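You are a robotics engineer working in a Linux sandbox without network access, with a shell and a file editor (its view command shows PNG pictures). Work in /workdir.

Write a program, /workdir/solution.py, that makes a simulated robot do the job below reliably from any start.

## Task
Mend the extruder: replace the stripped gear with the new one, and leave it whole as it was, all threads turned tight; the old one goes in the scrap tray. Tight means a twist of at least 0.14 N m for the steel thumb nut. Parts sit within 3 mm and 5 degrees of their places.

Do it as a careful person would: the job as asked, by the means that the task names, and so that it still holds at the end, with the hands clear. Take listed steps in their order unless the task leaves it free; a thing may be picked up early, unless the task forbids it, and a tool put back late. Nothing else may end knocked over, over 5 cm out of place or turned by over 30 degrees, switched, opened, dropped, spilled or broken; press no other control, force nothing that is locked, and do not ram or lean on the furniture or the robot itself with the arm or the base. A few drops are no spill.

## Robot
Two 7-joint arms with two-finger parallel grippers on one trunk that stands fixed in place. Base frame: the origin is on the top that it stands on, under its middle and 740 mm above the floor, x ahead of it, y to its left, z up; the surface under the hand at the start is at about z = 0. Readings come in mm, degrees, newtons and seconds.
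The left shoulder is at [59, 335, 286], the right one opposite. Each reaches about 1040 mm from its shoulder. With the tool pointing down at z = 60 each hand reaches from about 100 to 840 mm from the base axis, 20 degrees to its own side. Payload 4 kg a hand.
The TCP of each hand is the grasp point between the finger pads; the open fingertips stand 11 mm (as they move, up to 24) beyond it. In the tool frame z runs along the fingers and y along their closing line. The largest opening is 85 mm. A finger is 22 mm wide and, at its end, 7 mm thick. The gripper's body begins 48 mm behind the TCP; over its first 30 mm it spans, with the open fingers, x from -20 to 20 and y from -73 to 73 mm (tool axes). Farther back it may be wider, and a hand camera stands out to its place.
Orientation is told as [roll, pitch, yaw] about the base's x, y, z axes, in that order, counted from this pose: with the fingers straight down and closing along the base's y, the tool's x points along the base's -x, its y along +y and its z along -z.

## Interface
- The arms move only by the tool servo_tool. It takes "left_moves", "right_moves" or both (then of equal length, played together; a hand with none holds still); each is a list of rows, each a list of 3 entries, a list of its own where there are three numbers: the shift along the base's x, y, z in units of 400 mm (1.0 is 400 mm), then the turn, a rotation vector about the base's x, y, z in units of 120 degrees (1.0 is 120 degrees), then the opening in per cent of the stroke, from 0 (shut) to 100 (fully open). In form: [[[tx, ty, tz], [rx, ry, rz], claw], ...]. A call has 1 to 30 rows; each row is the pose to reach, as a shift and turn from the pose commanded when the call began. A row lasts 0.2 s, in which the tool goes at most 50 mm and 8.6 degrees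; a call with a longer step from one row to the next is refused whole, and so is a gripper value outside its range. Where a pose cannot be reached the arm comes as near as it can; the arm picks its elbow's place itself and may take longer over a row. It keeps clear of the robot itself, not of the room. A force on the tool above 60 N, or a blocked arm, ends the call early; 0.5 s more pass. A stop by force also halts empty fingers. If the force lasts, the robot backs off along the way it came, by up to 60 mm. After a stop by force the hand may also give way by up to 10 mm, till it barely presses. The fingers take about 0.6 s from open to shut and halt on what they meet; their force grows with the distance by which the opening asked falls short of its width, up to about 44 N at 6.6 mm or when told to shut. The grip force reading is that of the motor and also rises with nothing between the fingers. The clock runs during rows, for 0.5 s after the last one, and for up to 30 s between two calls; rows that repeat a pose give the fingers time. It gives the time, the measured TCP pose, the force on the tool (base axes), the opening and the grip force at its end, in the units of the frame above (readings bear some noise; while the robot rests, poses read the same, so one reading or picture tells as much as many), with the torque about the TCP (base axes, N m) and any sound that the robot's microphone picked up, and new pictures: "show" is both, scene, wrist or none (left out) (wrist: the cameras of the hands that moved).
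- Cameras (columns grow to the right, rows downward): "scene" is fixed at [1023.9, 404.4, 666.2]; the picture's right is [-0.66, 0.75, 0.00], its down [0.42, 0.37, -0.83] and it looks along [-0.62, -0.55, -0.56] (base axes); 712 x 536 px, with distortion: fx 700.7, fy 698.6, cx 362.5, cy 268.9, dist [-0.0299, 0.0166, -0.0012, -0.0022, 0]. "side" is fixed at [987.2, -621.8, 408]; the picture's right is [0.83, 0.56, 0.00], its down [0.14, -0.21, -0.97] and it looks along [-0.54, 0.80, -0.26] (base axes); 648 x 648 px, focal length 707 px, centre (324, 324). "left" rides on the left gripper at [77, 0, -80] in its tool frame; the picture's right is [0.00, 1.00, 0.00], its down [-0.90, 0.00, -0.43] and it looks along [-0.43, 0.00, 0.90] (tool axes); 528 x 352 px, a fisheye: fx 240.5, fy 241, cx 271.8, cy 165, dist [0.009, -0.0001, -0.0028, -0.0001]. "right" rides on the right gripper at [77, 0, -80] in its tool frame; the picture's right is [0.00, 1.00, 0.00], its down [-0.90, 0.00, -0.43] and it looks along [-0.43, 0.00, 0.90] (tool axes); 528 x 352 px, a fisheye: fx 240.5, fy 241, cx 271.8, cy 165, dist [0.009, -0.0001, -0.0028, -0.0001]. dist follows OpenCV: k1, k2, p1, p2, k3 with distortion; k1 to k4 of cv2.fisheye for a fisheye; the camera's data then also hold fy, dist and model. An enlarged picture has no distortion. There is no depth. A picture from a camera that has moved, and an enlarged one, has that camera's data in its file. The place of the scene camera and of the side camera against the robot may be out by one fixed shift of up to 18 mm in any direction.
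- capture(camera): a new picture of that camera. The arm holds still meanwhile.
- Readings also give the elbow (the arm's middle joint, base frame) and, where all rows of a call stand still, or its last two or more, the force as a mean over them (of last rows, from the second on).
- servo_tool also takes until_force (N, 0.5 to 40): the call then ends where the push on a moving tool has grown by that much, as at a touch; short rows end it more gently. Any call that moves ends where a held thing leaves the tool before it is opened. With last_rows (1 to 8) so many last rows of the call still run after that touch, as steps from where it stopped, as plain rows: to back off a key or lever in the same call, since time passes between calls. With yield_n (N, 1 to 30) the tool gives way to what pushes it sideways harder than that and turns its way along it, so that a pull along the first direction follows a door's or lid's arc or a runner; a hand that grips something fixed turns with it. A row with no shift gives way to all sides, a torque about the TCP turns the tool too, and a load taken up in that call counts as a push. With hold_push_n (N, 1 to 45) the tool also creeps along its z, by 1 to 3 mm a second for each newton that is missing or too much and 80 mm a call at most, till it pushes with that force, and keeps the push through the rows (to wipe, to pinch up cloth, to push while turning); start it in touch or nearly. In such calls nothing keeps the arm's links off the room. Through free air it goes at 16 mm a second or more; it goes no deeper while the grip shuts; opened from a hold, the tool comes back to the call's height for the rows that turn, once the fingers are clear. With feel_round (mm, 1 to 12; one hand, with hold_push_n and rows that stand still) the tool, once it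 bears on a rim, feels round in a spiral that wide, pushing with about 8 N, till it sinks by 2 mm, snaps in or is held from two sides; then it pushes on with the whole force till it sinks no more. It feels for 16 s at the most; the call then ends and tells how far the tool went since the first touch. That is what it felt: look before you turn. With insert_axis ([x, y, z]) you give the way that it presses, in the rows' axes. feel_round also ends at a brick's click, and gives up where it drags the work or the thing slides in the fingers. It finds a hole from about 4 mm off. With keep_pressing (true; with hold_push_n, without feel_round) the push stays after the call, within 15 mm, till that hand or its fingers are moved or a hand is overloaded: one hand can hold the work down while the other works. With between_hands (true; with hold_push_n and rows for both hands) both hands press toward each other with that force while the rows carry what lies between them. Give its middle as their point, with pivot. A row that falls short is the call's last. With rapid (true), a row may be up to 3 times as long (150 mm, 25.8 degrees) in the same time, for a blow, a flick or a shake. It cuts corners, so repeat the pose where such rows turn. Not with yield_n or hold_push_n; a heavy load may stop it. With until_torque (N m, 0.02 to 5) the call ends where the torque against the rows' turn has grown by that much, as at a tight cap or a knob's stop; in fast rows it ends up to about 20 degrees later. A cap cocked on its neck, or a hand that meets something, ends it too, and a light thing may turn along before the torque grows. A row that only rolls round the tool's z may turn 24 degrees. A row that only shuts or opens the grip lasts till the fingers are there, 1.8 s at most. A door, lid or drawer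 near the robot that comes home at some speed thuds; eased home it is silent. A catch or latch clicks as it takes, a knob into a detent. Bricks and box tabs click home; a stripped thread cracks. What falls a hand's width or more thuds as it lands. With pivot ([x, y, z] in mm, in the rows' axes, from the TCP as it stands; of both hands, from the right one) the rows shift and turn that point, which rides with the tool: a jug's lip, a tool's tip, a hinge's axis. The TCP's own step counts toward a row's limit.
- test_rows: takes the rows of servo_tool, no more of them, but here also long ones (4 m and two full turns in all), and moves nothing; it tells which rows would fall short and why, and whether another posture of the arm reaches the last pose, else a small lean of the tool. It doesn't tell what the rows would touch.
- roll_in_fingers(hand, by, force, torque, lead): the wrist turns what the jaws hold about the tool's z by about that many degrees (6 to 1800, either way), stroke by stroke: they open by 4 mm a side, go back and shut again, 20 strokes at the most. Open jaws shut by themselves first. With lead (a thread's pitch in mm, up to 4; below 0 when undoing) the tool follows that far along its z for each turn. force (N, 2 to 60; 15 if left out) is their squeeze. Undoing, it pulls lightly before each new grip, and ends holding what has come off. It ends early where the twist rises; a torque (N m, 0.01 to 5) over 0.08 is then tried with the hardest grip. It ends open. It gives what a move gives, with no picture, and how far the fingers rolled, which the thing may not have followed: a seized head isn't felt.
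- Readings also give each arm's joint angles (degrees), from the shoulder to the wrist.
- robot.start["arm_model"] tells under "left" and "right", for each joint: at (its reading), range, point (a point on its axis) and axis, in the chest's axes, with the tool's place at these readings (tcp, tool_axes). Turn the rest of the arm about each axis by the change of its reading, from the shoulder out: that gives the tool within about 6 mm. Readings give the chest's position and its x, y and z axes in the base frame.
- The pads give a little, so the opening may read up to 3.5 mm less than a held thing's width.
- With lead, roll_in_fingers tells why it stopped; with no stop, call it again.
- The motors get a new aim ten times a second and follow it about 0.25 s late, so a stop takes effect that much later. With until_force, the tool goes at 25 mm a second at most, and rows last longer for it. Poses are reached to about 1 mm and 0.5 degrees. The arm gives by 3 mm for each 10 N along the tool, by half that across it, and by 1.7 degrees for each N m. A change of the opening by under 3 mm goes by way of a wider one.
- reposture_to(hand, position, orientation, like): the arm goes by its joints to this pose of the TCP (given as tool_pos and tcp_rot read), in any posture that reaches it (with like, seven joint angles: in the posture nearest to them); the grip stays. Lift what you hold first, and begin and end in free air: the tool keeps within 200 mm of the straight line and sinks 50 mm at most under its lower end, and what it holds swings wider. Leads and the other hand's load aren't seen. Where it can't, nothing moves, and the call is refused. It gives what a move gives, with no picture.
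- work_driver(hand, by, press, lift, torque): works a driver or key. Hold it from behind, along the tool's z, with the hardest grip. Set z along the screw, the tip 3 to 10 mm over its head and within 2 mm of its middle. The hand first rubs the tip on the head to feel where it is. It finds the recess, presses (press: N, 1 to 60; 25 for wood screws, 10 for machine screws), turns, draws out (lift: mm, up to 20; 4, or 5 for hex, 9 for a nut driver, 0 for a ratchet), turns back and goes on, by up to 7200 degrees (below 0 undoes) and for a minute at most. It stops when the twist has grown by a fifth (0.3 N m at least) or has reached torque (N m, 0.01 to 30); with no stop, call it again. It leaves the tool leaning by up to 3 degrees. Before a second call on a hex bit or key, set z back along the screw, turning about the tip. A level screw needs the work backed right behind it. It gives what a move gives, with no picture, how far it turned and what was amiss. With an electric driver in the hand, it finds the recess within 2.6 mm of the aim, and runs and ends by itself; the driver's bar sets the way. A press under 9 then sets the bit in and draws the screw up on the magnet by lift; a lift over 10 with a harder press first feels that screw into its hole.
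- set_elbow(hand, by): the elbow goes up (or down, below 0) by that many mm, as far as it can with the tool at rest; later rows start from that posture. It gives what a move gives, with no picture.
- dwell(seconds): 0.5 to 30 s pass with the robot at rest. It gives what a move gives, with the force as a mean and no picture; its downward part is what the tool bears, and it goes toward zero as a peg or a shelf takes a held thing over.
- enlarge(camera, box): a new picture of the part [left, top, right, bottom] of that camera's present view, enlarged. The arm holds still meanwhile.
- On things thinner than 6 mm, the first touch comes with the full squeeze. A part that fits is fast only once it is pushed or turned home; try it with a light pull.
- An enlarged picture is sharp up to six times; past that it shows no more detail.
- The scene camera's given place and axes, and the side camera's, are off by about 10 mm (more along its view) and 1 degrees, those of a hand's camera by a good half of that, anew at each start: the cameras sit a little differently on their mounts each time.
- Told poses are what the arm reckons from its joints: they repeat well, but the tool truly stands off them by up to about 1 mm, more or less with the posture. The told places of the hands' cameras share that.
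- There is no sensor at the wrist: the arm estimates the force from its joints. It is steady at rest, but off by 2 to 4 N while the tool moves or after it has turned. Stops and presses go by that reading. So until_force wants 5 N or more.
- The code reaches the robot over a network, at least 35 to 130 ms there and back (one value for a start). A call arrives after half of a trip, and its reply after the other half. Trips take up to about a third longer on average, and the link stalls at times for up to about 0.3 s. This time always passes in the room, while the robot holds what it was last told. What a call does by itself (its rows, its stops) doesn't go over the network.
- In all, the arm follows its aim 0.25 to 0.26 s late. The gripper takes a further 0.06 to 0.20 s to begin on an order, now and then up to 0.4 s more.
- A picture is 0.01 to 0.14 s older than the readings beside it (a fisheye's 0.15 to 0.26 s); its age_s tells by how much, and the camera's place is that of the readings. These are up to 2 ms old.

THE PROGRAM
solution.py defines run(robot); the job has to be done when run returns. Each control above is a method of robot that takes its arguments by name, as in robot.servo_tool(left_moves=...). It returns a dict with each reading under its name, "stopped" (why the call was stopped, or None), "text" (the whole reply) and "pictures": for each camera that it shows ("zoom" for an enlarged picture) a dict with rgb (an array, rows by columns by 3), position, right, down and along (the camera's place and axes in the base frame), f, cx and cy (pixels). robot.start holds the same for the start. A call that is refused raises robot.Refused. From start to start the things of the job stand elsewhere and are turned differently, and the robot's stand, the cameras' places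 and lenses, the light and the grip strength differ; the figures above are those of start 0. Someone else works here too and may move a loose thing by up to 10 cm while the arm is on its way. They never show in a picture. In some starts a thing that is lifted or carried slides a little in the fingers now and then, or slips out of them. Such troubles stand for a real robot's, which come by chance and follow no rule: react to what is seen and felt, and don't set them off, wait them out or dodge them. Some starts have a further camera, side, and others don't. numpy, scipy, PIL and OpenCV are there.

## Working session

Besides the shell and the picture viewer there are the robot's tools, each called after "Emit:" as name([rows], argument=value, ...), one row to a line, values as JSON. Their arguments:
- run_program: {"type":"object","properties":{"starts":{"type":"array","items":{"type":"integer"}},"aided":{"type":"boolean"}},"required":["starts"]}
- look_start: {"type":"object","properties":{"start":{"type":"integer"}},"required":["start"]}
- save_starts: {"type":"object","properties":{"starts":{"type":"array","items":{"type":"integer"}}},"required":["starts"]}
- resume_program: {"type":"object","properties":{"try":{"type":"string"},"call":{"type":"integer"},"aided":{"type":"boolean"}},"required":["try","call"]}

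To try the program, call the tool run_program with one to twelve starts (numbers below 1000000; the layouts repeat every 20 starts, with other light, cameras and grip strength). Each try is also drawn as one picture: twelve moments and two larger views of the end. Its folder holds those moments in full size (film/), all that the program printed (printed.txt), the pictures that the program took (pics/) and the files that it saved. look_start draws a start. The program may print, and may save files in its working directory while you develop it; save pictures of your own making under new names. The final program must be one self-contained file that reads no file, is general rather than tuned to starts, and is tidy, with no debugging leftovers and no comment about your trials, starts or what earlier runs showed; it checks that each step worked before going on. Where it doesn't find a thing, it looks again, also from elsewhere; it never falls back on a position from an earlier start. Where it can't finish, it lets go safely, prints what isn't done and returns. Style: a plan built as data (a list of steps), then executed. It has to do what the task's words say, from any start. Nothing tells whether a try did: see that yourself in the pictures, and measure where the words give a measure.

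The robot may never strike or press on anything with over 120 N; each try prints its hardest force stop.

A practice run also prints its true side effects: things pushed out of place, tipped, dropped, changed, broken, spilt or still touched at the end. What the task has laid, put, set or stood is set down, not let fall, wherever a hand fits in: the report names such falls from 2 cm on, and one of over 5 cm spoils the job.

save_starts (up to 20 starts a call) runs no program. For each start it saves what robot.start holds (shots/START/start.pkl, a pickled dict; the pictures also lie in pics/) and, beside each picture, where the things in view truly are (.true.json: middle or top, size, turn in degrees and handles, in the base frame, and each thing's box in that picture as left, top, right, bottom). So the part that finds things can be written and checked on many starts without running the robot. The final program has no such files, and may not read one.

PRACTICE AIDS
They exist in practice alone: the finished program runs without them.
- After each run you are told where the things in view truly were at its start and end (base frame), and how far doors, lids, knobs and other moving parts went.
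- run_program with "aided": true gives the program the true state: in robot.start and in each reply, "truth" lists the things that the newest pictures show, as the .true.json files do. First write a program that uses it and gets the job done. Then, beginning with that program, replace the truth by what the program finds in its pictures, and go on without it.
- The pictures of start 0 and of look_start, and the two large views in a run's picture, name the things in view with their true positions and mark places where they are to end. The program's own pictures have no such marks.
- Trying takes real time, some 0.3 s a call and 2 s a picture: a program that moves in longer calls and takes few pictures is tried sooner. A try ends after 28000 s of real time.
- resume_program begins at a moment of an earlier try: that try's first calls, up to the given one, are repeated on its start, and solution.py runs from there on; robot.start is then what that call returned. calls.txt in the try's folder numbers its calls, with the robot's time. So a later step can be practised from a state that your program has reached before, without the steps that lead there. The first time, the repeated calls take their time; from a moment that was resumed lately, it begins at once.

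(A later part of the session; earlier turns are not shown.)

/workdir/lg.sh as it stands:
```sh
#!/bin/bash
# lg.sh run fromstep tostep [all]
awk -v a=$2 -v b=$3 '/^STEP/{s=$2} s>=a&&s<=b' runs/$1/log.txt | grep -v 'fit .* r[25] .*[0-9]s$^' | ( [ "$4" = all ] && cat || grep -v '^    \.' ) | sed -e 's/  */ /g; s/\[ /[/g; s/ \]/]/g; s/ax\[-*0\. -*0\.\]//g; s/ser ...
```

Emit:
run_program(starts=[20,21,22,23,24,25,26,27,28,29,30,31], aided=true)

```text
start 20: the program ran to its end; ended at 779 s after 349 calls; force stops 0; side effects: none; picture: runs/030_start20/film.png
truly, at the start (base frame, mm): new gear middle [606.0, 15.0, 18.0], turned -72.0 degrees; gear housing middle [540.0, -1.0, 66.0], turned 90.0 degrees; housing cover middle [540.0, 0.0, 81.0], turned 90.0 degrees; steel thumb nut middle [554.0, -39.0, 92.0], turned 90.0 degrees; steel thumb nut middle [526.0, 39.0, 92.0], turned 90.0 degrees; scrap tray top [432.0, 20.0, 13.0], turned 66.0 degrees; yellow patch plug middle [438.0, -378.0, 14.0], turned 90.0 degrees; extruder leaflet middle [246.0, 30.0, 133.0], turned 86.0 degrees; extruder motor middle [540.0, 0.0, 53.0], turned 90.0 degrees; scrap tray middle [432.0, 20.0, 20.0], turned 66.0 degrees; yellow patch lead middle [305.0, -378.0, 12.0]; extruder project board middle [540.0, 0.0, 25.0], turned 90.0 degrees; patch lead board middle [305.0, -478.0, 5.0], turned 90.0 degrees; yellow patch plug middle [172.0, -378.0, 14.0], turned 90.0 degrees
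truly, at the end (base frame, mm): new gear middle [540.0, 12.0, 66.0], turned -151.0 degrees; gear housing middle [541.0, -1.0, 66.0], turned 90.0 degrees; housing cover middle [540.0, 0.0, 81.0], turned 89.0 degrees; steel thumb nut middle [554.0, -39.0, 92.0], turned 82.0 degrees; steel thumb nut middle [526.0, 39.0, 92.0], turned 87.0 degrees; stripped gear middle [438.0, 21.0, 22.0], turned 130.0 degrees; scrap tray top [432.0, 20.0, 13.0], turned 66.0 degrees; extruder motor middle [540.0, 0.0, 53.0], turned 90.0 degrees; extruder project board middle [540.0, 0.0, 25.0], turned 90.0 degrees; scrap tray middle [432.0, 20.0, 20.0], turned 66.0 degrees; blue t-shirt middle [323.0, 473.0, 34.0], its own corners (two of the hem, then the upper outer ends) [[324.0, 542.0, 2.0], [323.0, 486.0, 1.0], [230.0, 445.0, 1.0], [405.0, 532.0, 5.0]], the middle of its top edge [318.0, 382.0, 2.0], 21% lying open; extruder leaflet middle [246.0, 30.0, 133.0], turned 86.0 degrees; yellow patch plug middle [438.0, -378.0, 14.0], turned 90.0 degrees; yellow patch lead middle [305.0, -378.0, 12.0]
done 349 778.8

start 21: the program ran to its end; ended at 809 s after 361 calls; force stops 0; side effects: none; picture: runs/030_start21/film.png
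truly, at the start (base frame, mm): new gear middle [667.0, -77.0, 18.0], turned -143.0 degrees; gear housing middle [590.0, -51.0, 66.0], turned 90.0 degrees; housing cover middle [590.0, -50.0, 81.0], turned 90.0 degrees; steel thumb nut middle [604.0, -89.0, 92.0], turned 90.0 degrees; steel thumb nut middle [576.0, -11.0, 92.0], turned 90.0 degrees; scrap tray top [515.0, 115.0, 13.0], turned 90.0 degrees; scrap tray middle [515.0, 115.0, 20.0], turned 90.0 degrees; extruder leaflet middle [301.0, -55.0, 133.0], turned 91.0 degrees; yellow patch plug middle [488.0, -428.0, 14.0], turned 90.0 degrees; yellow patch lead middle [355.0, -428.0, 12.0]; blue t-shirt middle [373.0, 423.0, 34.0], its own corners (two of the hem, then the upper outer ends) [[374.0, 492.0, 2.0], [373.0, 436.0, 1.0], [280.0, 395.0, 1.0], [455.0, 482.0, 5.0]], the middle of its top edge [368.0, 332.0, 2.0], 21% lying open; extruder motor middle [590.0, -50.0, 53.0], turned 90.0 degrees; extruder project board middle [590.0, -50.0, 25.0], turned 90.0 degrees; patch lead board middle [355.0, -528.0, 5.0], turned 90.0 degrees; yellow patch plug middle [222.0, -428.0, 14.0], turned 90.0 degrees
truly, at the end (base frame, mm): new gear middle [590.0, -39.0, 66.0], turned 164.0 degrees; gear housing middle [590.0, -52.0, 66.0], turned 90.0 degrees; housing cover middle [590.0, -51.0, 81.0], turned 90.0 degrees; steel thumb nut middle [604.0, -89.0, 92.0], turned 84.0 degrees; steel thumb nut middle [576.0, -12.0, 92.0], turned 87.0 degrees; stripped gear middle [521.0, 103.0, 22.0], turned 32.0 degrees; scrap tray top [515.0, 115.0, 13.0], turned 90.0 degrees; extruder motor middle [590.0, -50.0, 53.0], turned 90.0 degrees; extruder project board middle [590.0, -50.0, 25.0], turned 90.0 degrees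; extruder leaflet middle [301.0, -55.0, 133.0], turned 91.0 degrees; blue t-shirt middle [373.0, 423.0, 34.0], its own corners (two of the hem, then the upper outer ends) [[374.0, 492.0, 2.0], [373.0, 436.0, 1.0], [280.0, 395.0, 1.0], [455.0, 482.0, 5.0]], the middle of its top edge [368.0, 332.0, 2.0], 21% lying open; scrap tray middle [515.0, 115.0, 20.0], turned 90.0 degrees; yellow patch plug middle [488.0, -428.0, 14.0], turned 90.0 degrees; yellow patch lead middle [355.0, -428.0, 12.0]
take off the cover: a move was cut short (stopped in row 5 (right hand): the held thing left the tool; the commanded pose is now the measured one)
done 361 809.1

start 22: the program ran to its end; ended at 889 s after 406 calls; force stops 0; side effects: none; picture: runs/030_start22/film.png
truly, at the start (base frame, mm): new gear middle [553.0, -64.0, 18.0], turned -76.0 degrees; gear housing middle [590.0, 49.0, 66.0], turned 90.0 degrees; housing cover middle [590.0, 50.0, 81.0], turned 90.0 degrees; steel thumb nut middle [604.0, 11.0, 92.0], turned 90.0 degrees; steel thumb nut middle [576.0, 89.0, 92.0], turned 90.0 degrees; scrap tray top [515.0, 215.0, 13.0], turned 90.0 degrees; extruder leaflet middle [300.0, 13.0, 133.0], turned 80.0 degrees; yellow patch plug middle [488.0, -328.0, 14.0], turned 90.0 degrees; scrap tray middle [515.0, 215.0, 20.0], turned 90.0 degrees; yellow patch lead middle [355.0, -328.0, 12.0]; extruder motor middle [590.0, 50.0, 53.0], turned 90.0 degrees; extruder project board middle [590.0, 50.0, 25.0], turned 90.0 degrees; yellow patch plug middle [222.0, -328.0, 14.0], turned 90.0 degrees; blue t-shirt middle [373.0, 523.0, 34.0], its own corners (two of the hem, then the upper outer ends) [[374.0, 592.0, 2.0], [373.0, 536.0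, 1.0], [280.0, 495.0, 1.0], [455.0, 582.0, 5.0]], the middle of its top edge [368.0, 432.0, 2.0], 21% lying open; patch lead board middle [355.0, -428.0, 5.0], turned 90.0 degrees
truly, at the end (base frame, mm): new gear middle [590.0, 61.0, 66.0], turned -25.0 degrees; gear housing middle [591.0, 49.0, 66.0], turned 89.0 degrees; housing cover middle [591.0, 50.0, 81.0], turned 89.0 degrees; steel thumb nut middle [603.0, 10.0, 92.0], turned 85.0 degrees; steel thumb nut middle [577.0, 89.0, 92.0], turned 85.0 degrees; stripped gear middle [519.0, 202.0, 22.0], turned 133.0 degrees; scrap tray top [515.0, 215.0, 13.0], turned 90.0 degrees; extruder motor middle [590.0, 49.0, 53.0], turned 89.0 degrees; extruder project board middle [590.0, 50.0, 25.0], turned 90.0 degrees; extruder leaflet middle [300.0, 13.0, 133.0], turned 80.0 degrees; scrap tray middle [515.0, 215.0, 20.0], turned 90.0 degrees; blue t-shirt middle [373.0, 523.0, 34.0], its own corners (two of the hem, then the upper outer ends) [[374.0, 592.0, 2.0], [373.0, 536.0, 1.0], [280.0, 495.0, 1.0], [455.0, 582.0, 5.0]], the middle of its top edge [368.0, 432.0, 2.0], 21% lying open; yellow patch plug middle [488.0, -328.0, 14.0], turned 90.0 degrees; yellow patch lead middle [355.0, -328.0, 12.0]
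undo the second thumb nut: a move was cut short (stopped in row 7 (right hand): the held thing left the tool; the commanded pose is now the measured one)
undo the second thumb nut: a move was cut short (out of reach)
fit the new gear: a move was cut short (stopped in row 6 (right hand): the held thing left the tool; the commanded pose is now the measured one)
done 406 888.6

start 23: the program ran to its end; ended at 816 s after 392 calls; force stops 0; side effects: none; picture: runs/030_start23/film.png
truly, at the start (base frame, mm): new gear middle [697.0, -70.0, 14.0], turned 88.0 degrees; gear housing middle [540.0, 49.0, 66.0], turned 90.0 degrees; housing cover middle [540.0, 50.0, 81.0], turned 90.0 degrees; steel thumb nut middle [554.0, 11.0, 92.0], turned 90.0 degrees; steel thumb nut middle [526.0, 89.0, 92.0], turned 90.0 degrees; scrap tray top [515.0, 185.0, 13.0], turned 104.0 degrees; scrap tray middle [515.0, 185.0, 20.0], turned 104.0 degrees; extruder leaflet middle [262.0, 21.0, 133.0], turned 88.0 degrees; extruder motor middle [540.0, 50.0, 53.0], turned 90.0 degrees; yellow patch plug middle [438.0, -328.0, 14.0], turned 90.0 degrees; extruder project board middle [540.0, 50.0, 25.0], turned 90.0 degrees; yellow patch lead middle [305.0, -328.0, 12.0]; blue t-shirt middle [323.0, 523.0, 34.0], its own corners (two of the hem, then the upper outer ends) [[323.0, 592.0, 2.0], [323.0, 536.0, 1.0], [229.0, 496.0, 1.0], [405.0, 583.0, 5.0]], the middle of its top edge [318.0, 432.0, 2.0], 21% lying open; patch lead board middle [305.0, -428.0, 5.0], turned 90.0 degrees; yellow patch plug middle [172.0, -328.0, 14.0], turned 90.0 degrees
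truly, at the end (base frame, mm): new gear middle [540.0, 62.0, 66.0], turned 22.0 degrees; gear housing middle [539.0, 48.0, 66.0], turned 90.0 degrees; housing cover middle [540.0, 49.0, 81.0], turned 90.0 degrees; steel thumb nut middle [554.0, 11.0, 92.0], turned -23.0 degrees; steel thumb nut middle [526.0, 89.0, 92.0], turned -23.0 degrees; stripped gear middle [516.0, 171.0, 22.0], turned 59.0 degrees; scrap tray top [515.0, 185.0, 13.0], turned 104.0 degrees; extruder motor middle [540.0, 50.0, 53.0], turned 90.0 degrees; scrap tray middle [515.0, 185.0, 20.0], turned 104.0 degrees; extruder project board middle [540.0, 50.0, 25.0], turned 90.0 degrees; extruder leaflet middle [262.0, 21.0, 133.0], turned 88.0 degrees; patch lead board middle [305.0, -428.0, 5.0], turned 90.0 degrees; yellow patch lead middle [305.0, -328.0, 12.0]; yellow patch plug middle [438.0, -328.0, 14.0], turned 90.0 degrees; yellow patch plug middle [172.0, -328.0, 14.0], turned 90.0 degrees
find the extruder: the extruder is not to be seen
done 392 815.9

start 24: the program ran to its end; ended at 849 s after 378 calls; force stops 0; side effects: none; picture: runs/030_start24/film.png
truly, at the start (base frame, mm): new gear middle [607.0, -147.0, 18.0], turned 99.0 degrees; gear housing middle [540.0, -1.0, 66.0], turned 90.0 degrees; housing cover middle [540.0, 0.0, 81.0], turned 90.0 degrees; steel thumb nut middle [554.0, -39.0, 92.0], turned 90.0 degrees; steel thumb nut middle [526.0, 39.0, 92.0], turned 90.0 degrees; scrap tray top [524.0, 126.0, 13.0], turned -157.0 degrees; scrap tray middle [524.0, 126.0, 20.0], turned -157.0 degrees; extruder leaflet middle [264.0, -6.0, 133.0], turned 88.0 degrees; yellow patch plug middle [438.0, -378.0, 14.0], turned 90.0 degrees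; extruder motor middle [540.0, 0.0, 53.0], turned 90.0 degrees; extruder project board middle [540.0, 0.0, 25.0], turned 90.0 degrees; yellow patch lead middle [305.0, -378.0, 12.0]; patch lead board middle [305.0, -478.0, 5.0], turned 90.0 degrees; blue t-shirt middle [323.0, 473.0, 34.0], its own corners (two of the hem, then the upper outer ends) [[324.0, 542.0, 2.0], [323.0, 486.0, 1.0], [230.0, 445.0, 1.0], [405.0, 532.0, 5.0]], the middle of its top edge [318.0, 382.0, 2.0], 21% lying open; yellow patch plug middle [172.0, -378.0, 14.0], turned 90.0 degrees
truly, at the end (base frame, mm): new gear middle [540.0, 12.0, 66.0], turned 101.0 degrees; gear housing middle [541.0, -1.0, 66.0], turned 90.0 degrees; housing cover middle [541.0, 0.0, 81.0], turned 90.0 degrees; steel thumb nut middle [554.0, -39.0, 92.0], turned -95.0 degrees; steel thumb nut middle [526.0, 39.0, 92.0], turned 83.0 degrees; stripped gear middle [523.0, 122.0, 22.0], turned 89.0 degrees; scrap tray top [524.0, 126.0, 13.0], turned -157.0 degrees; extruder motor middle [540.0, 0.0, 53.0], turned 90.0 degrees; extruder project board middle [540.0, 0.0, 25.0], turned 90.0 degrees; scrap tray middle [524.0, 126.0, 20.0], turned -157.0 degrees; extruder leaflet middle [264.0, -6.0, 133.0], turned 88.0 degrees; blue t-shirt middle [323.0, 473.0, 34.0], its own corners (two of the hem, then the upper outer ends) [[324.0, 542.0, 2.0], [323.0, 486.0, 1.0], [230.0, 445.0, 1.0], [405.0, 532.0, 5.0]], the middle of its top edge [318.0, 382.0, 2.0], 21% lying open; yellow patch plug middle [438.0, -378.0, 14.0], turned 90.0 degrees; yellow patch lead middle [305.0, -378.0, 12.0]
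done 378 849.2

start 25: the program ran to its end; ended at 780 s after 350 calls; force stops 0; side effects: none; picture: runs/030_start25/film.png
truly, at the start (base frame, mm): new gear middle [471.0, 6.0, 18.0], turned -167.0 degrees; gear housing middle [540.0, -1.0, 66.0], turned 90.0 degrees; housing cover middle [540.0, 0.0, 81.0], turned 90.0 degrees; steel thumb nut middle [554.0, -39.0, 92.0], turned 90.0 degrees; steel thumb nut middle [526.0, 39.0, 92.0], turned 90.0 degrees; scrap tray top [658.0, -44.0, 13.0], turned -61.0 degrees; extruder leaflet middle [256.0, 20.0, 133.0], turned 84.0 degrees; extruder motor middle [540.0, 0.0, 53.0], turned 90.0 degrees; yellow patch plug middle [438.0, -378.0, 14.0], turned 90.0 degrees; extruder project board middle [540.0, 0.0, 25.0], turned 90.0 degrees; yellow patch lead middle [305.0, -378.0, 12.0]; scrap tray middle [658.0, -44.0, 20.0], turned -61.0 degrees
truly, at the end (base frame, mm): new gear middle [540.0, 11.0, 66.0], turned -97.0 degrees; gear housing middle [540.0, -1.0, 66.0], turned 90.0 degrees; housing cover middle [541.0, 0.0, 81.0], turned 90.0 degrees; steel thumb nut middle [554.0, -39.0, 92.0], turned 85.0 degrees; steel thumb nut middle [526.0, 39.0, 92.0], turned 84.0 degrees; stripped gear middle [649.0, -36.0, 22.0], turned 59.0 degrees; scrap tray top [658.0, -44.0, 13.0], turned -61.0 degrees; extruder motor middle [540.0, 0.0, 53.0], turned 90.0 degrees; extruder project board middle [540.0, 0.0, 25.0], turned 90.0 degrees; scrap tray middle [658.0, -44.0, 20.0], turned -61.0 degrees; extruder leaflet middle [256.0, 20.0, 133.0], turned 84.0 degrees; blue t-shirt middle [323.0, 473.0, 34.0], its own corners (two of the hem, then the upper outer ends) [[323.0, 542.0, 2.0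], [323.0, 486.0, 1.0], [229.0, 446.0, 1.0], [405.0, 533.0, 5.0]], the middle of its top edge [318.0, 382.0, 2.0], 21% lying open; yellow patch plug middle [438.0, -378.0, 14.0], turned 90.0 degrees; yellow patch lead middle [305.0, -378.0, 12.0]
done 350 779.8

start 26: the program ran to its end; ended at 805 s after 354 calls; force stops 0; side effects: none; picture: runs/030_start26/film.png
truly, at the start (base frame, mm): new gear middle [701.0, -129.0, 18.0], turned 16.0 degrees; gear housing middle [590.0, -51.0, 66.0], turned 90.0 degrees; housing cover middle [590.0, -50.0, 81.0], turned 90.0 degrees; steel thumb nut middle [604.0, -89.0, 92.0], turned 90.0 degrees; steel thumb nut middle [576.0, -11.0, 92.0], turned 90.0 degrees; scrap tray top [515.0, 115.0, 13.0], turned 90.0 degrees; extruder leaflet middle [302.0, -56.0, 133.0], turned 88.0 degrees; scrap tray middle [515.0, 115.0, 20.0], turned 90.0 degrees; blue t-shirt middle [373.0, 423.0, 34.0], its own corners (two of the hem, then the upper outer ends) [[374.0, 492.0, 2.0], [373.0, 436.0, 1.0], [280.0, 395.0, 1.0], [455.0, 482.0, 5.0]], the middle of its top edge [368.0, 332.0, 2.0], 21% lying open; extruder motor middle [590.0, -50.0, 53.0], turned 90.0 degrees; extruder project board middle [590.0, -50.0, 25.0], turned 90.0 degrees; yellow patch plug middle [488.0, -428.0, 14.0], turned 90.0 degrees; yellow patch lead middle [355.0, -428.0, 12.0]
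truly, at the end (base frame, mm): new gear middle [590.0, -38.0, 66.0], turned 18.0 degrees; gear housing middle [591.0, -52.0, 66.0], turned 90.0 degrees; housing cover middle [591.0, -51.0, 81.0], turned 90.0 degrees; steel thumb nut middle [604.0, -89.0, 92.0], turned 82.0 degrees; steel thumb nut middle [576.0, -11.0, 92.0], turned 83.0 degrees; stripped gear middle [521.0, 104.0, 22.0], turned 29.0 degrees; scrap tray top [515.0, 115.0, 13.0], turned 90.0 degrees; extruder motor middle [590.0, -50.0, 53.0], turned 90.0 degrees; extruder project board middle [590.0, -50.0, 25.0], turned 90.0 degrees; extruder leaflet middle [302.0, -56.0, 133.0], turned 88.0 degrees; blue t-shirt middle [373.0, 423.0, 34.0], its own corners (two of the hem, then the upper outer ends) [[374.0, 492.0, 2.0], [373.0, 436.0, 1.0], [280.0, 395.0, 1.0], [455.0, 482.0, 5.0]], the middle of its top edge [368.0, 332.0, 2.0], 21% lying open; scrap tray middle [515.0, 115.0, 20.0], turned 90.0 degrees; yellow patch plug middle [488.0, -428.0, 14.0], turned 90.0 degrees; yellow patch lead middle [355.0, -428.0, 12.0]
done 354 804.9

start 27: the program ran to its end; ended at 812 s after 363 calls; force stops 0; side effects: none; picture: runs/030_start27/film.png
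truly, at the start (base frame, mm): new gear middle [719.0, -56.0, 18.0], turned -149.0 degrees; gear housing middle [590.0, 49.0, 66.0], turned 90.0 degrees; housing cover middle [590.0, 50.0, 81.0], turned 90.0 degrees; steel thumb nut middle [604.0, 11.0, 92.0], turned 90.0 degrees; steel thumb nut middle [576.0, 89.0, 92.0], turned 90.0 degrees; scrap tray top [733.0, 35.0, 13.0], turned -84.0 degrees; extruder leaflet middle [294.0, 26.0, 133.0], turned 99.0 degrees; yellow patch plug middle [488.0, -328.0, 14.0], turned 90.0 degrees; yellow patch lead middle [355.0, -328.0, 12.0]; yellow patch plug middle [222.0, -328.0, 14.0], turned 90.0 degrees; extruder motor middle [590.0, 50.0, 53.0], turned 90.0 degrees; patch lead board middle [355.0, -428.0, 5.0], turned 90.0 degrees; extruder project board middle [590.0, 50.0, 25.0], turned 90.0 degrees
truly, at the end (base frame, mm): new gear middle [590.0, 62.0, 66.0], turned -138.0 degrees; gear housing middle [589.0, 49.0, 66.0], turned 90.0 degrees; housing cover middle [590.0, 50.0, 81.0], turned 90.0 degrees; steel thumb nut middle [604.0, 11.0, 92.0], turned 84.0 degrees; steel thumb nut middle [575.0, 89.0, 92.0], turned 87.0 degrees; stripped gear middle [728.0, 38.0, 23.0], turned 167.0 degrees; scrap tray top [733.0, 35.0, 13.0], turned -84.0 degrees; extruder motor middle [590.0, 50.0, 53.0], turned 90.0 degrees; extruder project board middle [590.0, 50.0, 25.0], turned 90.0 degrees; scrap tray middle [734.0, 35.0, 19.0], turned -84.0 degrees; extruder leaflet middle [294.0, 26.0, 133.0], turned 99.0 degrees; blue t-shirt middle [373.0, 523.0, 34.0], its own corners (two of the hem, then the upper outer ends) [[373.0, 592.0, 2.0], [373.0, 536.0, 1.0], [279.0, 496.0, 1.0], [455.0, 583.0, 5.0]], the middle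 of its top edge [368.0, 432.0, 2.0], 21% lying open; yellow patch plug middle [488.0, -328.0, 14.0], turned 90.0 degrees; yellow patch lead middle [355.0, -328.0, 12.0]
done 363 812.3

start 28: the program ran to its end; ended at 852 s after 381 calls; force stops 0; side effects: none; picture: runs/030_start28/film.png
truly, at the start (base frame, mm): new gear middle [529.0, -154.0, 18.0], turned -58.0 degrees; gear housing middle [540.0, -1.0, 66.0], turned 90.0 degrees; housing cover middle [540.0, 0.0, 81.0], turned 90.0 degrees; steel thumb nut middle [554.0, -39.0, 92.0], turned 90.0 degrees; steel thumb nut middle [526.0, 39.0, 92.0], turned 90.0 degrees; scrap tray top [516.0, 114.0, 13.0], turned 90.0 degrees; extruder leaflet middle [243.0, -38.0, 133.0], turned 87.0 degrees; scrap tray middle [516.0, 114.0, 20.0], turned 90.0 degrees; extruder motor middle [540.0, 0.0, 53.0], turned 90.0 degrees; yellow patch plug middle [438.0, -378.0, 14.0], turned 90.0 degrees; yellow patch lead middle [305.0, -378.0, 12.0]; extruder project board middle [540.0, 0.0, 25.0], turned 90.0 degrees; yellow patch plug middle [172.0, -378.0, 14.0], turned 90.0 degrees; blue t-shirt middle [323.0, 473.0, 34.0], its own corners (two of the hem, then the upper outer ends) [[324.0, 542.0, 2.0], [323.0, 486.0, 1.0], [230.0, 445.0, 1.0], [405.0, 532.0, 5.0]], the middle of its top edge [318.0, 382.0, 2.0], 21% lying open; patch lead board middle [305.0, -478.0, 5.0], turned 90.0 degrees
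truly, at the end (base frame, mm): new gear middle [540.0, 12.0, 66.0], turned -56.0 degrees; gear housing middle [540.0, -1.0, 66.0], turned 91.0 degrees; housing cover middle [540.0, 0.0, 81.0], turned 90.0 degrees; steel thumb nut middle [554.0, -39.0, 92.0], turned 84.0 degrees; steel thumb nut middle [526.0, 39.0, 92.0], turned 103.0 degrees; stripped gear middle [520.0, 102.0, 22.0], turned 44.0 degrees; scrap tray top [516.0, 114.0, 13.0], turned 90.0 degrees; extruder motor middle [540.0, 0.0, 53.0], turned 90.0 degrees; extruder project board middle [540.0, 0.0, 25.0], turned 90.0 degrees; scrap tray middle [516.0, 114.0, 20.0], turned 90.0 degrees; extruder leaflet middle [243.0, -38.0, 133.0], turned 87.0 degrees; blue t-shirt middle [323.0, 473.0, 34.0], its own corners (two of the hem, then the upper outer ends) [[324.0, 542.0, 2.0], [323.0, 486.0, 1.0], [230.0, 445.0, 1.0], [405.0, 532.0, 5.0]], the middle of its top edge [318.0, 382.0, 2.0], 21% lying open; yellow patch plug middle [438.0, -378.0, 14.0], turned 90.0 degrees; yellow patch lead middle [305.0, -378.0, 12.0]
screw the second thumb nut tight: the second nut does not lie as it was seen
done 381 851.5

start 29: the program ran to its end; ended at 826 s after 360 calls; force stops 0; side effects: none; picture: runs/030_start29/film.png
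truly, at the start (base frame, mm): new gear middle [532.0, -142.0, 18.0], turned -136.0 degrees; gear housing middle [540.0, -1.0, 66.0], turned 90.0 degrees; housing cover middle [540.0, 0.0, 81.0], turned 90.0 degrees; steel thumb nut middle [554.0, -39.0, 92.0], turned 90.0 degrees; steel thumb nut middle [526.0, 39.0, 92.0], turned 90.0 degrees; scrap tray top [442.0, -29.0, 13.0], turned -174.0 degrees; extruder leaflet middle [256.0, 17.0, 133.0], turned 92.0 degrees; extruder motor middle [540.0, 0.0, 53.0], turned 90.0 degrees; scrap tray middle [442.0, -29.0, 20.0], turned -174.0 degrees; extruder project board middle [540.0, 0.0, 25.0], turned 90.0 degrees; yellow patch plug middle [438.0, -378.0, 14.0], turned 90.0 degrees; blue t-shirt middle [323.0, 473.0, 34.0], its own corners (two of the hem, then the upper outer ends) [[323.0, 542.0, 2.0], [323.0, 486.0, 1.0], [229.0, 446.0, 1.0], [405.0, 533.0, 5.0]], the middle of its top edge [318.0, 382.0, 2.0], 21% lying open; yellow patch lead middle [305.0, -378.0, 12.0]
truly, at the end (base frame, mm): new gear middle [540.0, 11.0, 66.0], turned -152.0 degrees; gear housing middle [541.0, -1.0, 66.0], turned 90.0 degrees; housing cover middle [541.0, -1.0, 81.0], turned 90.0 degrees; steel thumb nut middle [554.0, -39.0, 92.0], turned 83.0 degrees; steel thumb nut middle [526.0, 39.0, 92.0], turned 85.0 degrees; stripped gear middle [454.0, -24.0, 22.0], turned 125.0 degrees; scrap tray top [442.0, -29.0, 13.0], turned -174.0 degrees; extruder motor middle [540.0, 0.0, 53.0], turned 90.0 degrees; extruder project board middle [540.0, 0.0, 25.0], turned 90.0 degrees; scrap tray middle [442.0, -29.0, 20.0], turned -174.0 degrees; extruder leaflet middle [256.0, 17.0, 133.0], turned 92.0 degrees; blue t-shirt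 middle [323.0, 473.0, 34.0], its own corners (two of the hem, then the upper outer ends) [[323.0, 542.0, 2.0], [323.0, 486.0, 1.0], [229.0, 446.0, 1.0], [405.0, 533.0, 5.0]], the middle of its top edge [318.0, 382.0, 2.0], 21% lying open; yellow patch plug middle [438.0, -378.0, 14.0], turned 90.0 degrees; yellow patch lead middle [305.0, -378.0, 12.0]
done 360 826.4

start 30: the program ran to its end; ended at 790 s after 354 calls; force stops 0; side effects: none; picture: runs/030_start30/film.png
truly, at the start (base frame, mm): new gear middle [725.0, -226.0, 18.0], turned -166.0 degrees; gear housing middle [590.0, -101.0, 66.0], turned 90.0 degrees; housing cover middle [590.0, -100.0, 81.0], turned 90.0 degrees; steel thumb nut middle [604.0, -139.0, 92.0], turned 90.0 degrees; steel thumb nut middle [576.0, -61.0, 92.0], turned 90.0 degrees; scrap tray top [534.0, 22.0, 13.0], turned -77.0 degrees; scrap tray middle [534.0, 22.0, 20.0], turned -77.0 degrees; extruder leaflet middle [302.0, -94.0, 133.0], turned 83.0 degrees; extruder motor middle [590.0, -100.0, 53.0], turned 90.0 degrees; extruder project board middle [590.0, -100.0, 25.0], turned 90.0 degrees; blue t-shirt middle [373.0, 373.0, 34.0], its own corners (two of the hem, then the upper outer ends) [[373.0, 442.0, 2.0], [373.0, 386.0, 1.0], [280.0, 345.0, 1.0], [455.0, 432.0, 5.0]], the middle of its top edge [368.0, 282.0, 2.0], 21% lying open; yellow patch lead middle [355.0, -478.0, 12.0]; yellow patch plug middle [488.0, -478.0, 14.0], turned 90.0 degrees
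truly, at the end (base frame, mm): new gear middle [590.0, -88.0, 66.0], turned -172.0 degrees; gear housing middle [590.0, -101.0, 66.0], turned 90.0 degrees; housing cover middle [590.0, -100.0, 81.0], turned 90.0 degrees; steel thumb nut middle [604.0, -139.0, 92.0], turned 85.0 degrees; steel thumb nut middle [576.0, -61.0, 92.0], turned 80.0 degrees; stripped gear middle [540.0, 12.0, 22.0], turned 149.0 degrees; scrap tray top [534.0, 22.0, 13.0], turned -77.0 degrees; extruder motor middle [590.0, -100.0, 53.0], turned 90.0 degrees; extruder project board middle [590.0, -100.0, 25.0], turned 90.0 degrees; scrap tray middle [534.0, 22.0, 20.0], turned -77.0 degrees; extruder leaflet middle [302.0, -94.0, 133.0], turned 83.0 degrees; blue t-shirt middle [373.0, 373.0, 34.0], its own corners (two of the hem, then the upper outer ends) [[373.0, 442.0, 2.0], [373.0, 386.0, 1.0], [280.0, 345.0, 1.0], [455.0, 432.0, 5.0]], the middle of its top edge [368.0, 282.0, 2.0], 21% lying open; yellow patch plug middle [488.0, -478.0, 14.0], turned 90.0 degrees; yellow patch lead middle [355.0, -478.0, 12.0]
done 354 789.8

start 31: the program ran to its end; ended at 268 s after 236 calls; force stops 0; side effects: none; picture: runs/030_start31/film.png
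truly, at the start (base frame, mm): new gear middle [558.0, -87.0, 18.0], turned 1.0 degrees; gear housing middle [540.0, -1.0, 66.0], turned 90.0 degrees; housing cover middle [540.0, 0.0, 81.0], turned 90.0 degrees; steel thumb nut middle [554.0, -39.0, 92.0], turned 90.0 degrees; steel thumb nut middle [526.0, 39.0, 92.0], turned 90.0 degrees; scrap tray top [513.0, 134.0, 13.0], turned 35.0 degrees; scrap tray middle [513.0, 134.0, 20.0], turned 35.0 degrees; extruder motor middle [540.0, 0.0, 53.0], turned 90.0 degrees; extruder project board middle [540.0, 0.0, 25.0], turned 90.0 degrees; extruder leaflet middle [243.0, 20.0, 133.0], turned 98.0 degrees; yellow patch plug middle [438.0, -378.0, 14.0], turned 90.0 degrees; blue t-shirt middle [323.0, 473.0, 34.0], its own corners (two of the hem, then the upper outer ends) [[324.0, 542.0, 2.0], [323.0, 486.0, 1.0], [230.0, 445.0, 1.0], [405.0, 532.0, 5.0]], the middle of its top edge [318.0, 382.0, 2.0], 21% lying open; yellow patch lead middle [305.0, -378.0, 12.0]
truly, at the end (base frame, mm): new gear middle [558.0, -87.0, 18.0], turned 1.0 degrees; gear housing middle [540.0, -1.0, 66.0], turned 90.0 degrees; housing cover middle [540.0, 0.0, 81.0], turned 90.0 degrees; steel thumb nut middle [554.0, -39.0, 92.0], turned 90.0 degrees; steel thumb nut middle [526.0, 39.0, 92.0], turned 90.0 degrees; scrap tray top [513.0, 134.0, 13.0], turned 35.0 degrees; scrap tray middle [513.0, 134.0, 20.0], turned 35.0 degrees; extruder motor middle [540.0, 0.0, 53.0], turned 90.0 degrees; extruder project board middle [540.0, 0.0, 25.0], turned 90.0 degrees; extruder leaflet middle [223.0, 7.0, 133.0], turned 103.0 degrees; blue t-shirt middle [323.0, 473.0, 34.0], its own corners (two of the hem, then the upper outer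 ends) [[324.0, 542.0, 2.0], [323.0, 486.0, 1.0], [230.0, 445.0, 1.0], [405.0, 532.0, 5.0]], the middle of its top edge [318.0, 382.0, 2.0], 21% lying open; yellow patch lead middle [305.0, -378.0, 12.0]; patch lead board middle [305.0, -478.0, 5.0], turned 90.0 degrees; yellow patch plug middle [438.0, -378.0, 14.0], turned 90.0 degrees; yellow patch plug middle [172.0, -378.0, 14.0], turned 90.0 degrees
find the extruder: the views of the cover's label do not agree
find the extruder: the cover's label cannot be made out
find the extruder: the cover's label cannot be made out
find the extruder: the cover's label cannot be made out
find the extruder: the cover's label cannot be made out
Not done from: find the extruder
```

```bash
cd /workdir; W=170 ./lg.sh 030_start31 0 0 | head -60; echo ======; W=170 ./lg.sh 030_start23 0 0 | head -70
```

```text
STEP 0 find the extruder call 2 t 2.2 cpu 1
 fit 9 cover r5 [322.24 181.91 77.] y10.5  s0.37 L0 0.1s
 fit 9 cover r5 [374.34 366.36 77.] y150.3  s0.26 L0 0.0s
 fit 9 cover r5 [371.98 374.45 77.] y138.9  s0.30 L0 0.0s
 fit 9 cover r5 [480.81 163.48 77.] y122.9  s0.28 L0 0.0s
 fit 9 cover r5 [382.2 383.61 77.] y139.2  s0.33 L0 0.0s
 fit 9 cover r5 [361.93 372.01 77.] y129.8  s0.27 L0 0.0s
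 fit 9 cover r5 [482.71 180.53 77.] y124.0  s0.17 L0 0.0s
 fit 9 cover r5 [338.67 171.52 77.] y7.4  s0.29 L0 0.0s
 fit 10 cover r10 [322.06 181.78 76.3] y10.2  s0.35 L0 0.3s
 fit 11 cover r10 [378.37 381.24 76.96] y144.4  s0.18 L0 0.3s
 fit 12 cover r10 [377.83 382.12 74.61] y136.8  s0.16 L0 0.3s
 fit 15 cover r5 [471.6 171.63 77.] y122.1  s0.33 L0 0.1s
 fit 15 cover r5 [479.96 177.54 77.] y124.8  s0.28 L0 0.1s
 fit 15 cover r5 [477.15 168.53 77.] y116.8  s0.23 L0 0.1s
 fit 15 cover r5 [481.23 161.05 77.] y127.6  s0.32 L0 0.1s
 fit 15 cover r5 [471.78 173.4 77.] y115.3  s0.24 L0 0.1s
 fit 15 cover r5 [482.06 159.11 77.] y106.4  s0.25 L0 0.1s
 fit 15 cover r5 [469.58 164.42 77.] y106.1  s0.22 L0 0.1s
 fit 15 cover r5 [303.42 195.97 77.] y8.5  s0.45 L0 0.1s
 fit 16 cover r10 [308.87 201.44 92.61] y7.6  s0.39 L0 0.3s
 fit 17 cover r10 [479.91 176.59 73.87] y124.6  s0.27 L0 0.3s
 fit 18 cover r10 [471.24 170.8 75.26] y126.2  s0.24 L0 0.3s
 fit 21 cover r5 [328.09 164.19 77.] y5.9  s0.29 L0 0.1s
 fit 21 cover r5 [301.99 166.34 77.] y8.0  s0.69 L0 0.0s
 fit 21 cover r5 [340.18 194.06 77.] y8.4  s0.25 L0 0.1s
 fit 21 cover r5 [488.58 173.21 77.] y122.1  s0.24 L0 0.1s
 fit 21 cover r5 [325.23 176.49 77.] y7.8  s0.25 L0 0.1s
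 fit 21 cover r5 [312.17 169.42 77.] y20.6  s0.29 L0 0.1s
 fit 21 cover r5 [372.29 370.08 77.] y150.9  s0.27 L0 0.1s
 fit 21 cover r5 [329.65 144.04 77.] y7.7  s0.31 L0 0.1s
 fit 22 cover r10 [302.42 167.31 84.1] y9.2 ax[15.2 5.6] s0.70 L0 0.3s
 CAL 2 [0.97 2.89 10.82] [-0.03 -0.02 -0.01] [293.93 158.37 77.] y7.7  rms 0.33 [290.66 158.9 54.39] y7.6 ax[-0. 0.1] s0.59
 CAL 3 [-11.5 25.86 12.99] [7.35 0.33 6.56] [295.4 154.74 77.] y2.4  rms 0.36 [284.7 146.85 76.07] y9.1 ax[-0.4 -0.2] s0.58
 CAL 4 [0.79 -3.85 6.16] [-2.66 -2.48 9.73] [291.5 161.21 77.] y-1.5  rms 1.54 [285.77 166.36 79.25] y2.3 ax[-0.6 1.6] s0.58
 CAL 5 [-5.26 -1.51 2.73] [-1.6 -0.02 7.92] [290.66 158.64 77.] y0.8  rms 1.39 [274.55 154.75 71.08] y-0.9 ax[0.1 0.9] s0.59
 CAL 6 [-57.48 -34.32 -66.75] [-10.55 17.06 -5.06] [280.36 128.63 77.] y18.6  rms 2.55 [269.85 167.24 88.3] y5.3 ax[-0.1 0.6] s0.64
 CAL 6 [-57.44 -34.46 -66.53] [-10.55 17.05 -5.05] [280.25 128.57 77.] y18.6  rms 2.56 [262.48 119.05 77.92] y21.6 ax[0. 0.1] s0.24
!! find the extruder: the views of the cover's label do not agree
 fit 50 cover r5 [475.78 170.46 77.] y134.2  s0.28 L0 0.1s
 fit 50 cover r5 [466.68 178.93 77.] y137.0  s0.24 L0 0.1s
 fit 50 cover r5 [484.73 158.6 77.] y137.0  s0.36 L0 0.1s
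 fit 50 cover r5 [472.94 174.09 77.] y124.0  s0.22 L0 0.1s
 fit 50 cover r5 [470.19 164.87 77.] y137.0  s0.21 L0 0.1s
 fit 50 cover r5 [300.99 365.82 77.] y4.2  s0.22 L0 0.1s
 fit 50 cover r5 [514.07 168.26 77.] y44.0  s0.26 L0 0.1s
 fit 50 cover r5 [301.46 342.76 77.] y-1.4  s0.16 L0 0.1s
 fit 51 cover r10 [486.6 161.06 75.25] y136.9  s0.36 L0 0.3s
 fit 52 cover r10 [486.59 160.99 75.95] y136.9  s0.35 L0 0.4s
 fit 53 cover r10 [520.24 161.71 78.85] y46.7  s0.26 L0 0.3s
 fit 56 cover r5 [513.23 209.37 77.] y129.7  s0.37 L0 0.1s
 fit 56 cover r5 [523.02 199.99 77.] y130.6  s0.30 L0 0.1s
 fit 56 cover r5 [511.29 211.13 77.] y140.2  s0.27 L0 0.1s
 fit 56 cover r5 [500.9 216.79 77.] y130.8  s0.33 L0 0.1s
 fit 56 cover r5 [505.27 202.49 77.] y129.8  s0.28 L0 0.1s
 fit 56 cover r5 [523.28 217.91 77.] y129.7  s0.34 L0 0.1s
 fit 56 cover r5 [530.14 226.41 77.] y124.1  s0.31 L0 0.1s
 fit 56 cover r5 [501.25 217.51 77.] y124.3  s0.31 L0 0.1s
 fit 57 cover r10 [522.85 218.55 75.78] y130.3  s0.27 L0 0.3s
 fit 58 cover r10 [534. 209.87 75.21] y132.5  s0.26 L0 0.3s
======
STEP 0 find the extruder call 2 t 2.1 cpu 1
 fit 8 cover r5 [353.02 449.11 77.] y134.1  s0.32 L0 0.1s
 fit 8 cover r5 [302.81 459.94 77.] y98.7  s0.26 L0 0.0s
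 fit 8 cover r5 [397.46 501.48 77.] y172.6  s0.44 L0 0.0s
 fit 8 cover r5 [367.27 442.97 77.] y123.4  s0.25 L0 0.0s
 fit 8 cover r5 [368.13 443.21 77.] y135.7  s0.28 L0 0.0s
 fit 8 cover r5 [325.99 433.18 77.] y115.0  s0.35 L0 0.0s
 fit 8 cover r5 [346.19 450.2 77.] y152.4  s0.25 L0 0.0s
 fit 8 cover r5 [395.79 501.45 77.] y-4.4  s0.41 L0 0.0s
 fit 9 cover r10 [396.18 505.75 78.03] y174.9  s0.20 L0 0.3s
 fit 10 cover r10 [325.52 433.46 75.96] y114.4  s0.21 L0 0.2s
 fit 11 cover r10 [363.63 444.86 75.03] y129.3  s0.17 L0 0.3s
 fit 14 cover r5 [290.78 442.45 77.] y83.4  s0.21 L0 0.1s
 fit 14 cover r5 [318.98 442.56 77.] y105.6  s0.28 L0 0.1s
 fit 14 cover r5 [363.94 495.43 77.] y159.0  s0.23 L0 0.1s
 fit 14 cover r5 [380.22 519.69 77.] y177.9  s0.29 L0 0.1s
 fit 14 cover r5 [355.7 453.54 77.] y139.5  s0.21 L0 0.1s
 fit 14 cover r5 [481.27 286.24 77.] y86.1  s0.23 L0 0.1s
 fit 14 cover r5 [340.26 452.34 77.] y128.3  s0.19 L0 0.1s
 fit 14 cover r5 [298.74 478.64 77.] y102.6  s0.22 L0 0.1s
 fit 15 cover r10 [383. 520.71 74.96] y174.6  s0.19 L0 0.3s
 fit 16 cover r10 [318.85 441.18 76.82] y103.9  s0.20 L0 0.3s
 fit 17 cover r10 [481.7 284.8 76.46] y88.8  s0.28 L0 0.3s
 fit 20 cover r5 [359.22 450.09 77.] y133.0  s0.30 L0 0.1s
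 fit 20 cover r5 [374.32 444.27 77.] y136.4  s0.26 L0 0.1s
 fit 20 cover r5 [354.71 456.47 77.] y154.9  s0.26 L0 0.1s
 fit 20 cover r5 [350.45 458.65 77.] y132.8  s0.25 L0 0.1s
 fit 20 cover r5 [315.28 460.75 77.] y95.8  s0.29 L0 0.1s
 fit 20 cover r5 [382.49 448.98 77.] y149.5  s0.23 L0 0.0s
 fit 20 cover r5 [378.05 453.56 77.] y123.9  s0.24 L0 0.1s
 fit 20 cover r5 [350.46 458.31 77.] y117.1  s0.31 L0 0.1s
 fit 21 cover r10 [351.24 456.88 80.94] y114.2  s0.18 L0 0.3s
 fit 22 cover r10 [349.5 459.82 71.92] y132.6  s0.18 L0 0.2s
 fit 23 cover r10 [314.45 462.09 76.23] y100.9  s0.15 L0 0.3s
 fit 26 cover r5 [346.88 448.24 77.] y134.3  s0.30 L0 0.1s
 fit 26 cover r5 [337.43 447.25 77.] y121.4  s0.27 L0 0.1s
 fit 26 cover r5 [306.3 463.7 77.] y96.5  s0.25 L0 0.1s
 fit 26 cover r5 [352.96 445.05 77.] y124.1  s0.26 L0 0.1s
 fit 26 cover r5 [388.46 507.77 77.] y-3.2  s0.25 L0 0.1s
 fit 26 cover r5 [317.66 435.11 77.] y116.2  s0.35 L0 0.1s
 fit 26 cover r5 [339.52 450.57 77.] y141.9  s0.27 L0 0.1s
 fit 26 cover r5 [378.33 480.34 77.] y175.9  s0.25 L0 0.1s
 fit 27 cover r10 [315.61 434.4 74.43] y116.6  s0.25 L0 0.4s
 fit 28 cover r10 [345.83 456.63 77.68] y134.3  s0.16 L0 0.2s
 fit 29 cover r10 [327.42 439.92 76.58] y117.5  s0.19 L0 0.2s
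!! find the extruder: the extruder is not to be seen
 fit 34 cover r5 [539.58 47.57 77.] y0.3  s0.76 L0 0.1s
 fit 34 cover r5 [513.23 214.25 77.] y99.6  s0.19 L0 0.1s
 fit 34 cover r5 [371.57 157.08 77.] y178.0  s0.30 L0 0.1s
 fit 34 cover r5 [362.61 162.4 77.] y-2.4  s0.39 L0 0.0s
 fit 34 cover r5 [511.38 202.76 77.] y112.3  s0.18 L0 0.0s
 fit 34 cover r5 [522.94 51.62 77.] y171.8  s0.46 L0 0.0s
 fit 34 cover r5 [390.97 166.62 77.] y-3.9  s0.23 L0 0.0s
 fit 34 cover r5 [514.99 75.17 77.] y171.1  s0.27 L0 0.0s
 fit 35 cover r10 [539.1 47.35 81.22] y-0.1  s0.74 L0 0.2s
 CAL 2 [-0.62 -0.04 5.84] [-0.04 -0.02 -0.01] [540.19 50. 77.] y-0.0  rms 0.04 [537.6 50.67 82.08] y-0.0 ax[0.2 -0.1] s0.91
 CAL 3 [-0.5 2.48 5.45] [0.67 -0.08 -0.3] [540.54 49.77 77.] y0.2  rms 0.08 [539.92 49.75 76.36] y-0.1 ax[0.1 -0.1] s0.90
 CAL 4 [-1.18 0.98 5.02] [0.22 0.22 -0.3] [540.19 49.87 77.] y0.3  rms 0.10 [540.27 50.33 76.79] y0.2 ax[-0.2 0.7] s0.87
 CAL 5 [-1.52 0.79 5.09] [0.18 0.38 -0.41] [540.08 49.85 77.] y0.4  rms 0.11 [540.47 49.94 77.73] y0.1 ax[-0.4 -0.1] s0.94
 CAL 6 [-1.21 0.59 4.76] [0.13 0.28 -0.31] [540. 49.87 77.] y0.3  rms 0.14 [539.93 50.06 77.53] y0.5 ax[-0.3 0.2] s0.92
 CAL 7 [-1.19 0.75 4.85] [0.19 0.26 -0.28] [540.03 49.86 77.] y0.3  rms 0.14 [540.31 50.24 77.97] y0.5 ax[-0.6 0.2] s0.87
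 CAL 8 [-0.62 0.81 4.9] [0.21 0.05 -0.13] [540.04 49.85 77.] y0.1  rms 0.15 [540.22 49.68 77.66] y0.4 ax[0. 0.2] s0.90
 CAL 8 [-0.63 0.7 5.12] [0.21 0.05 -0.13] [540.03 50.02 77.] y0.1  rms 0.15 [540.22 49.68 77.66] y0.4 ax[0. 0.2] s0.90
```

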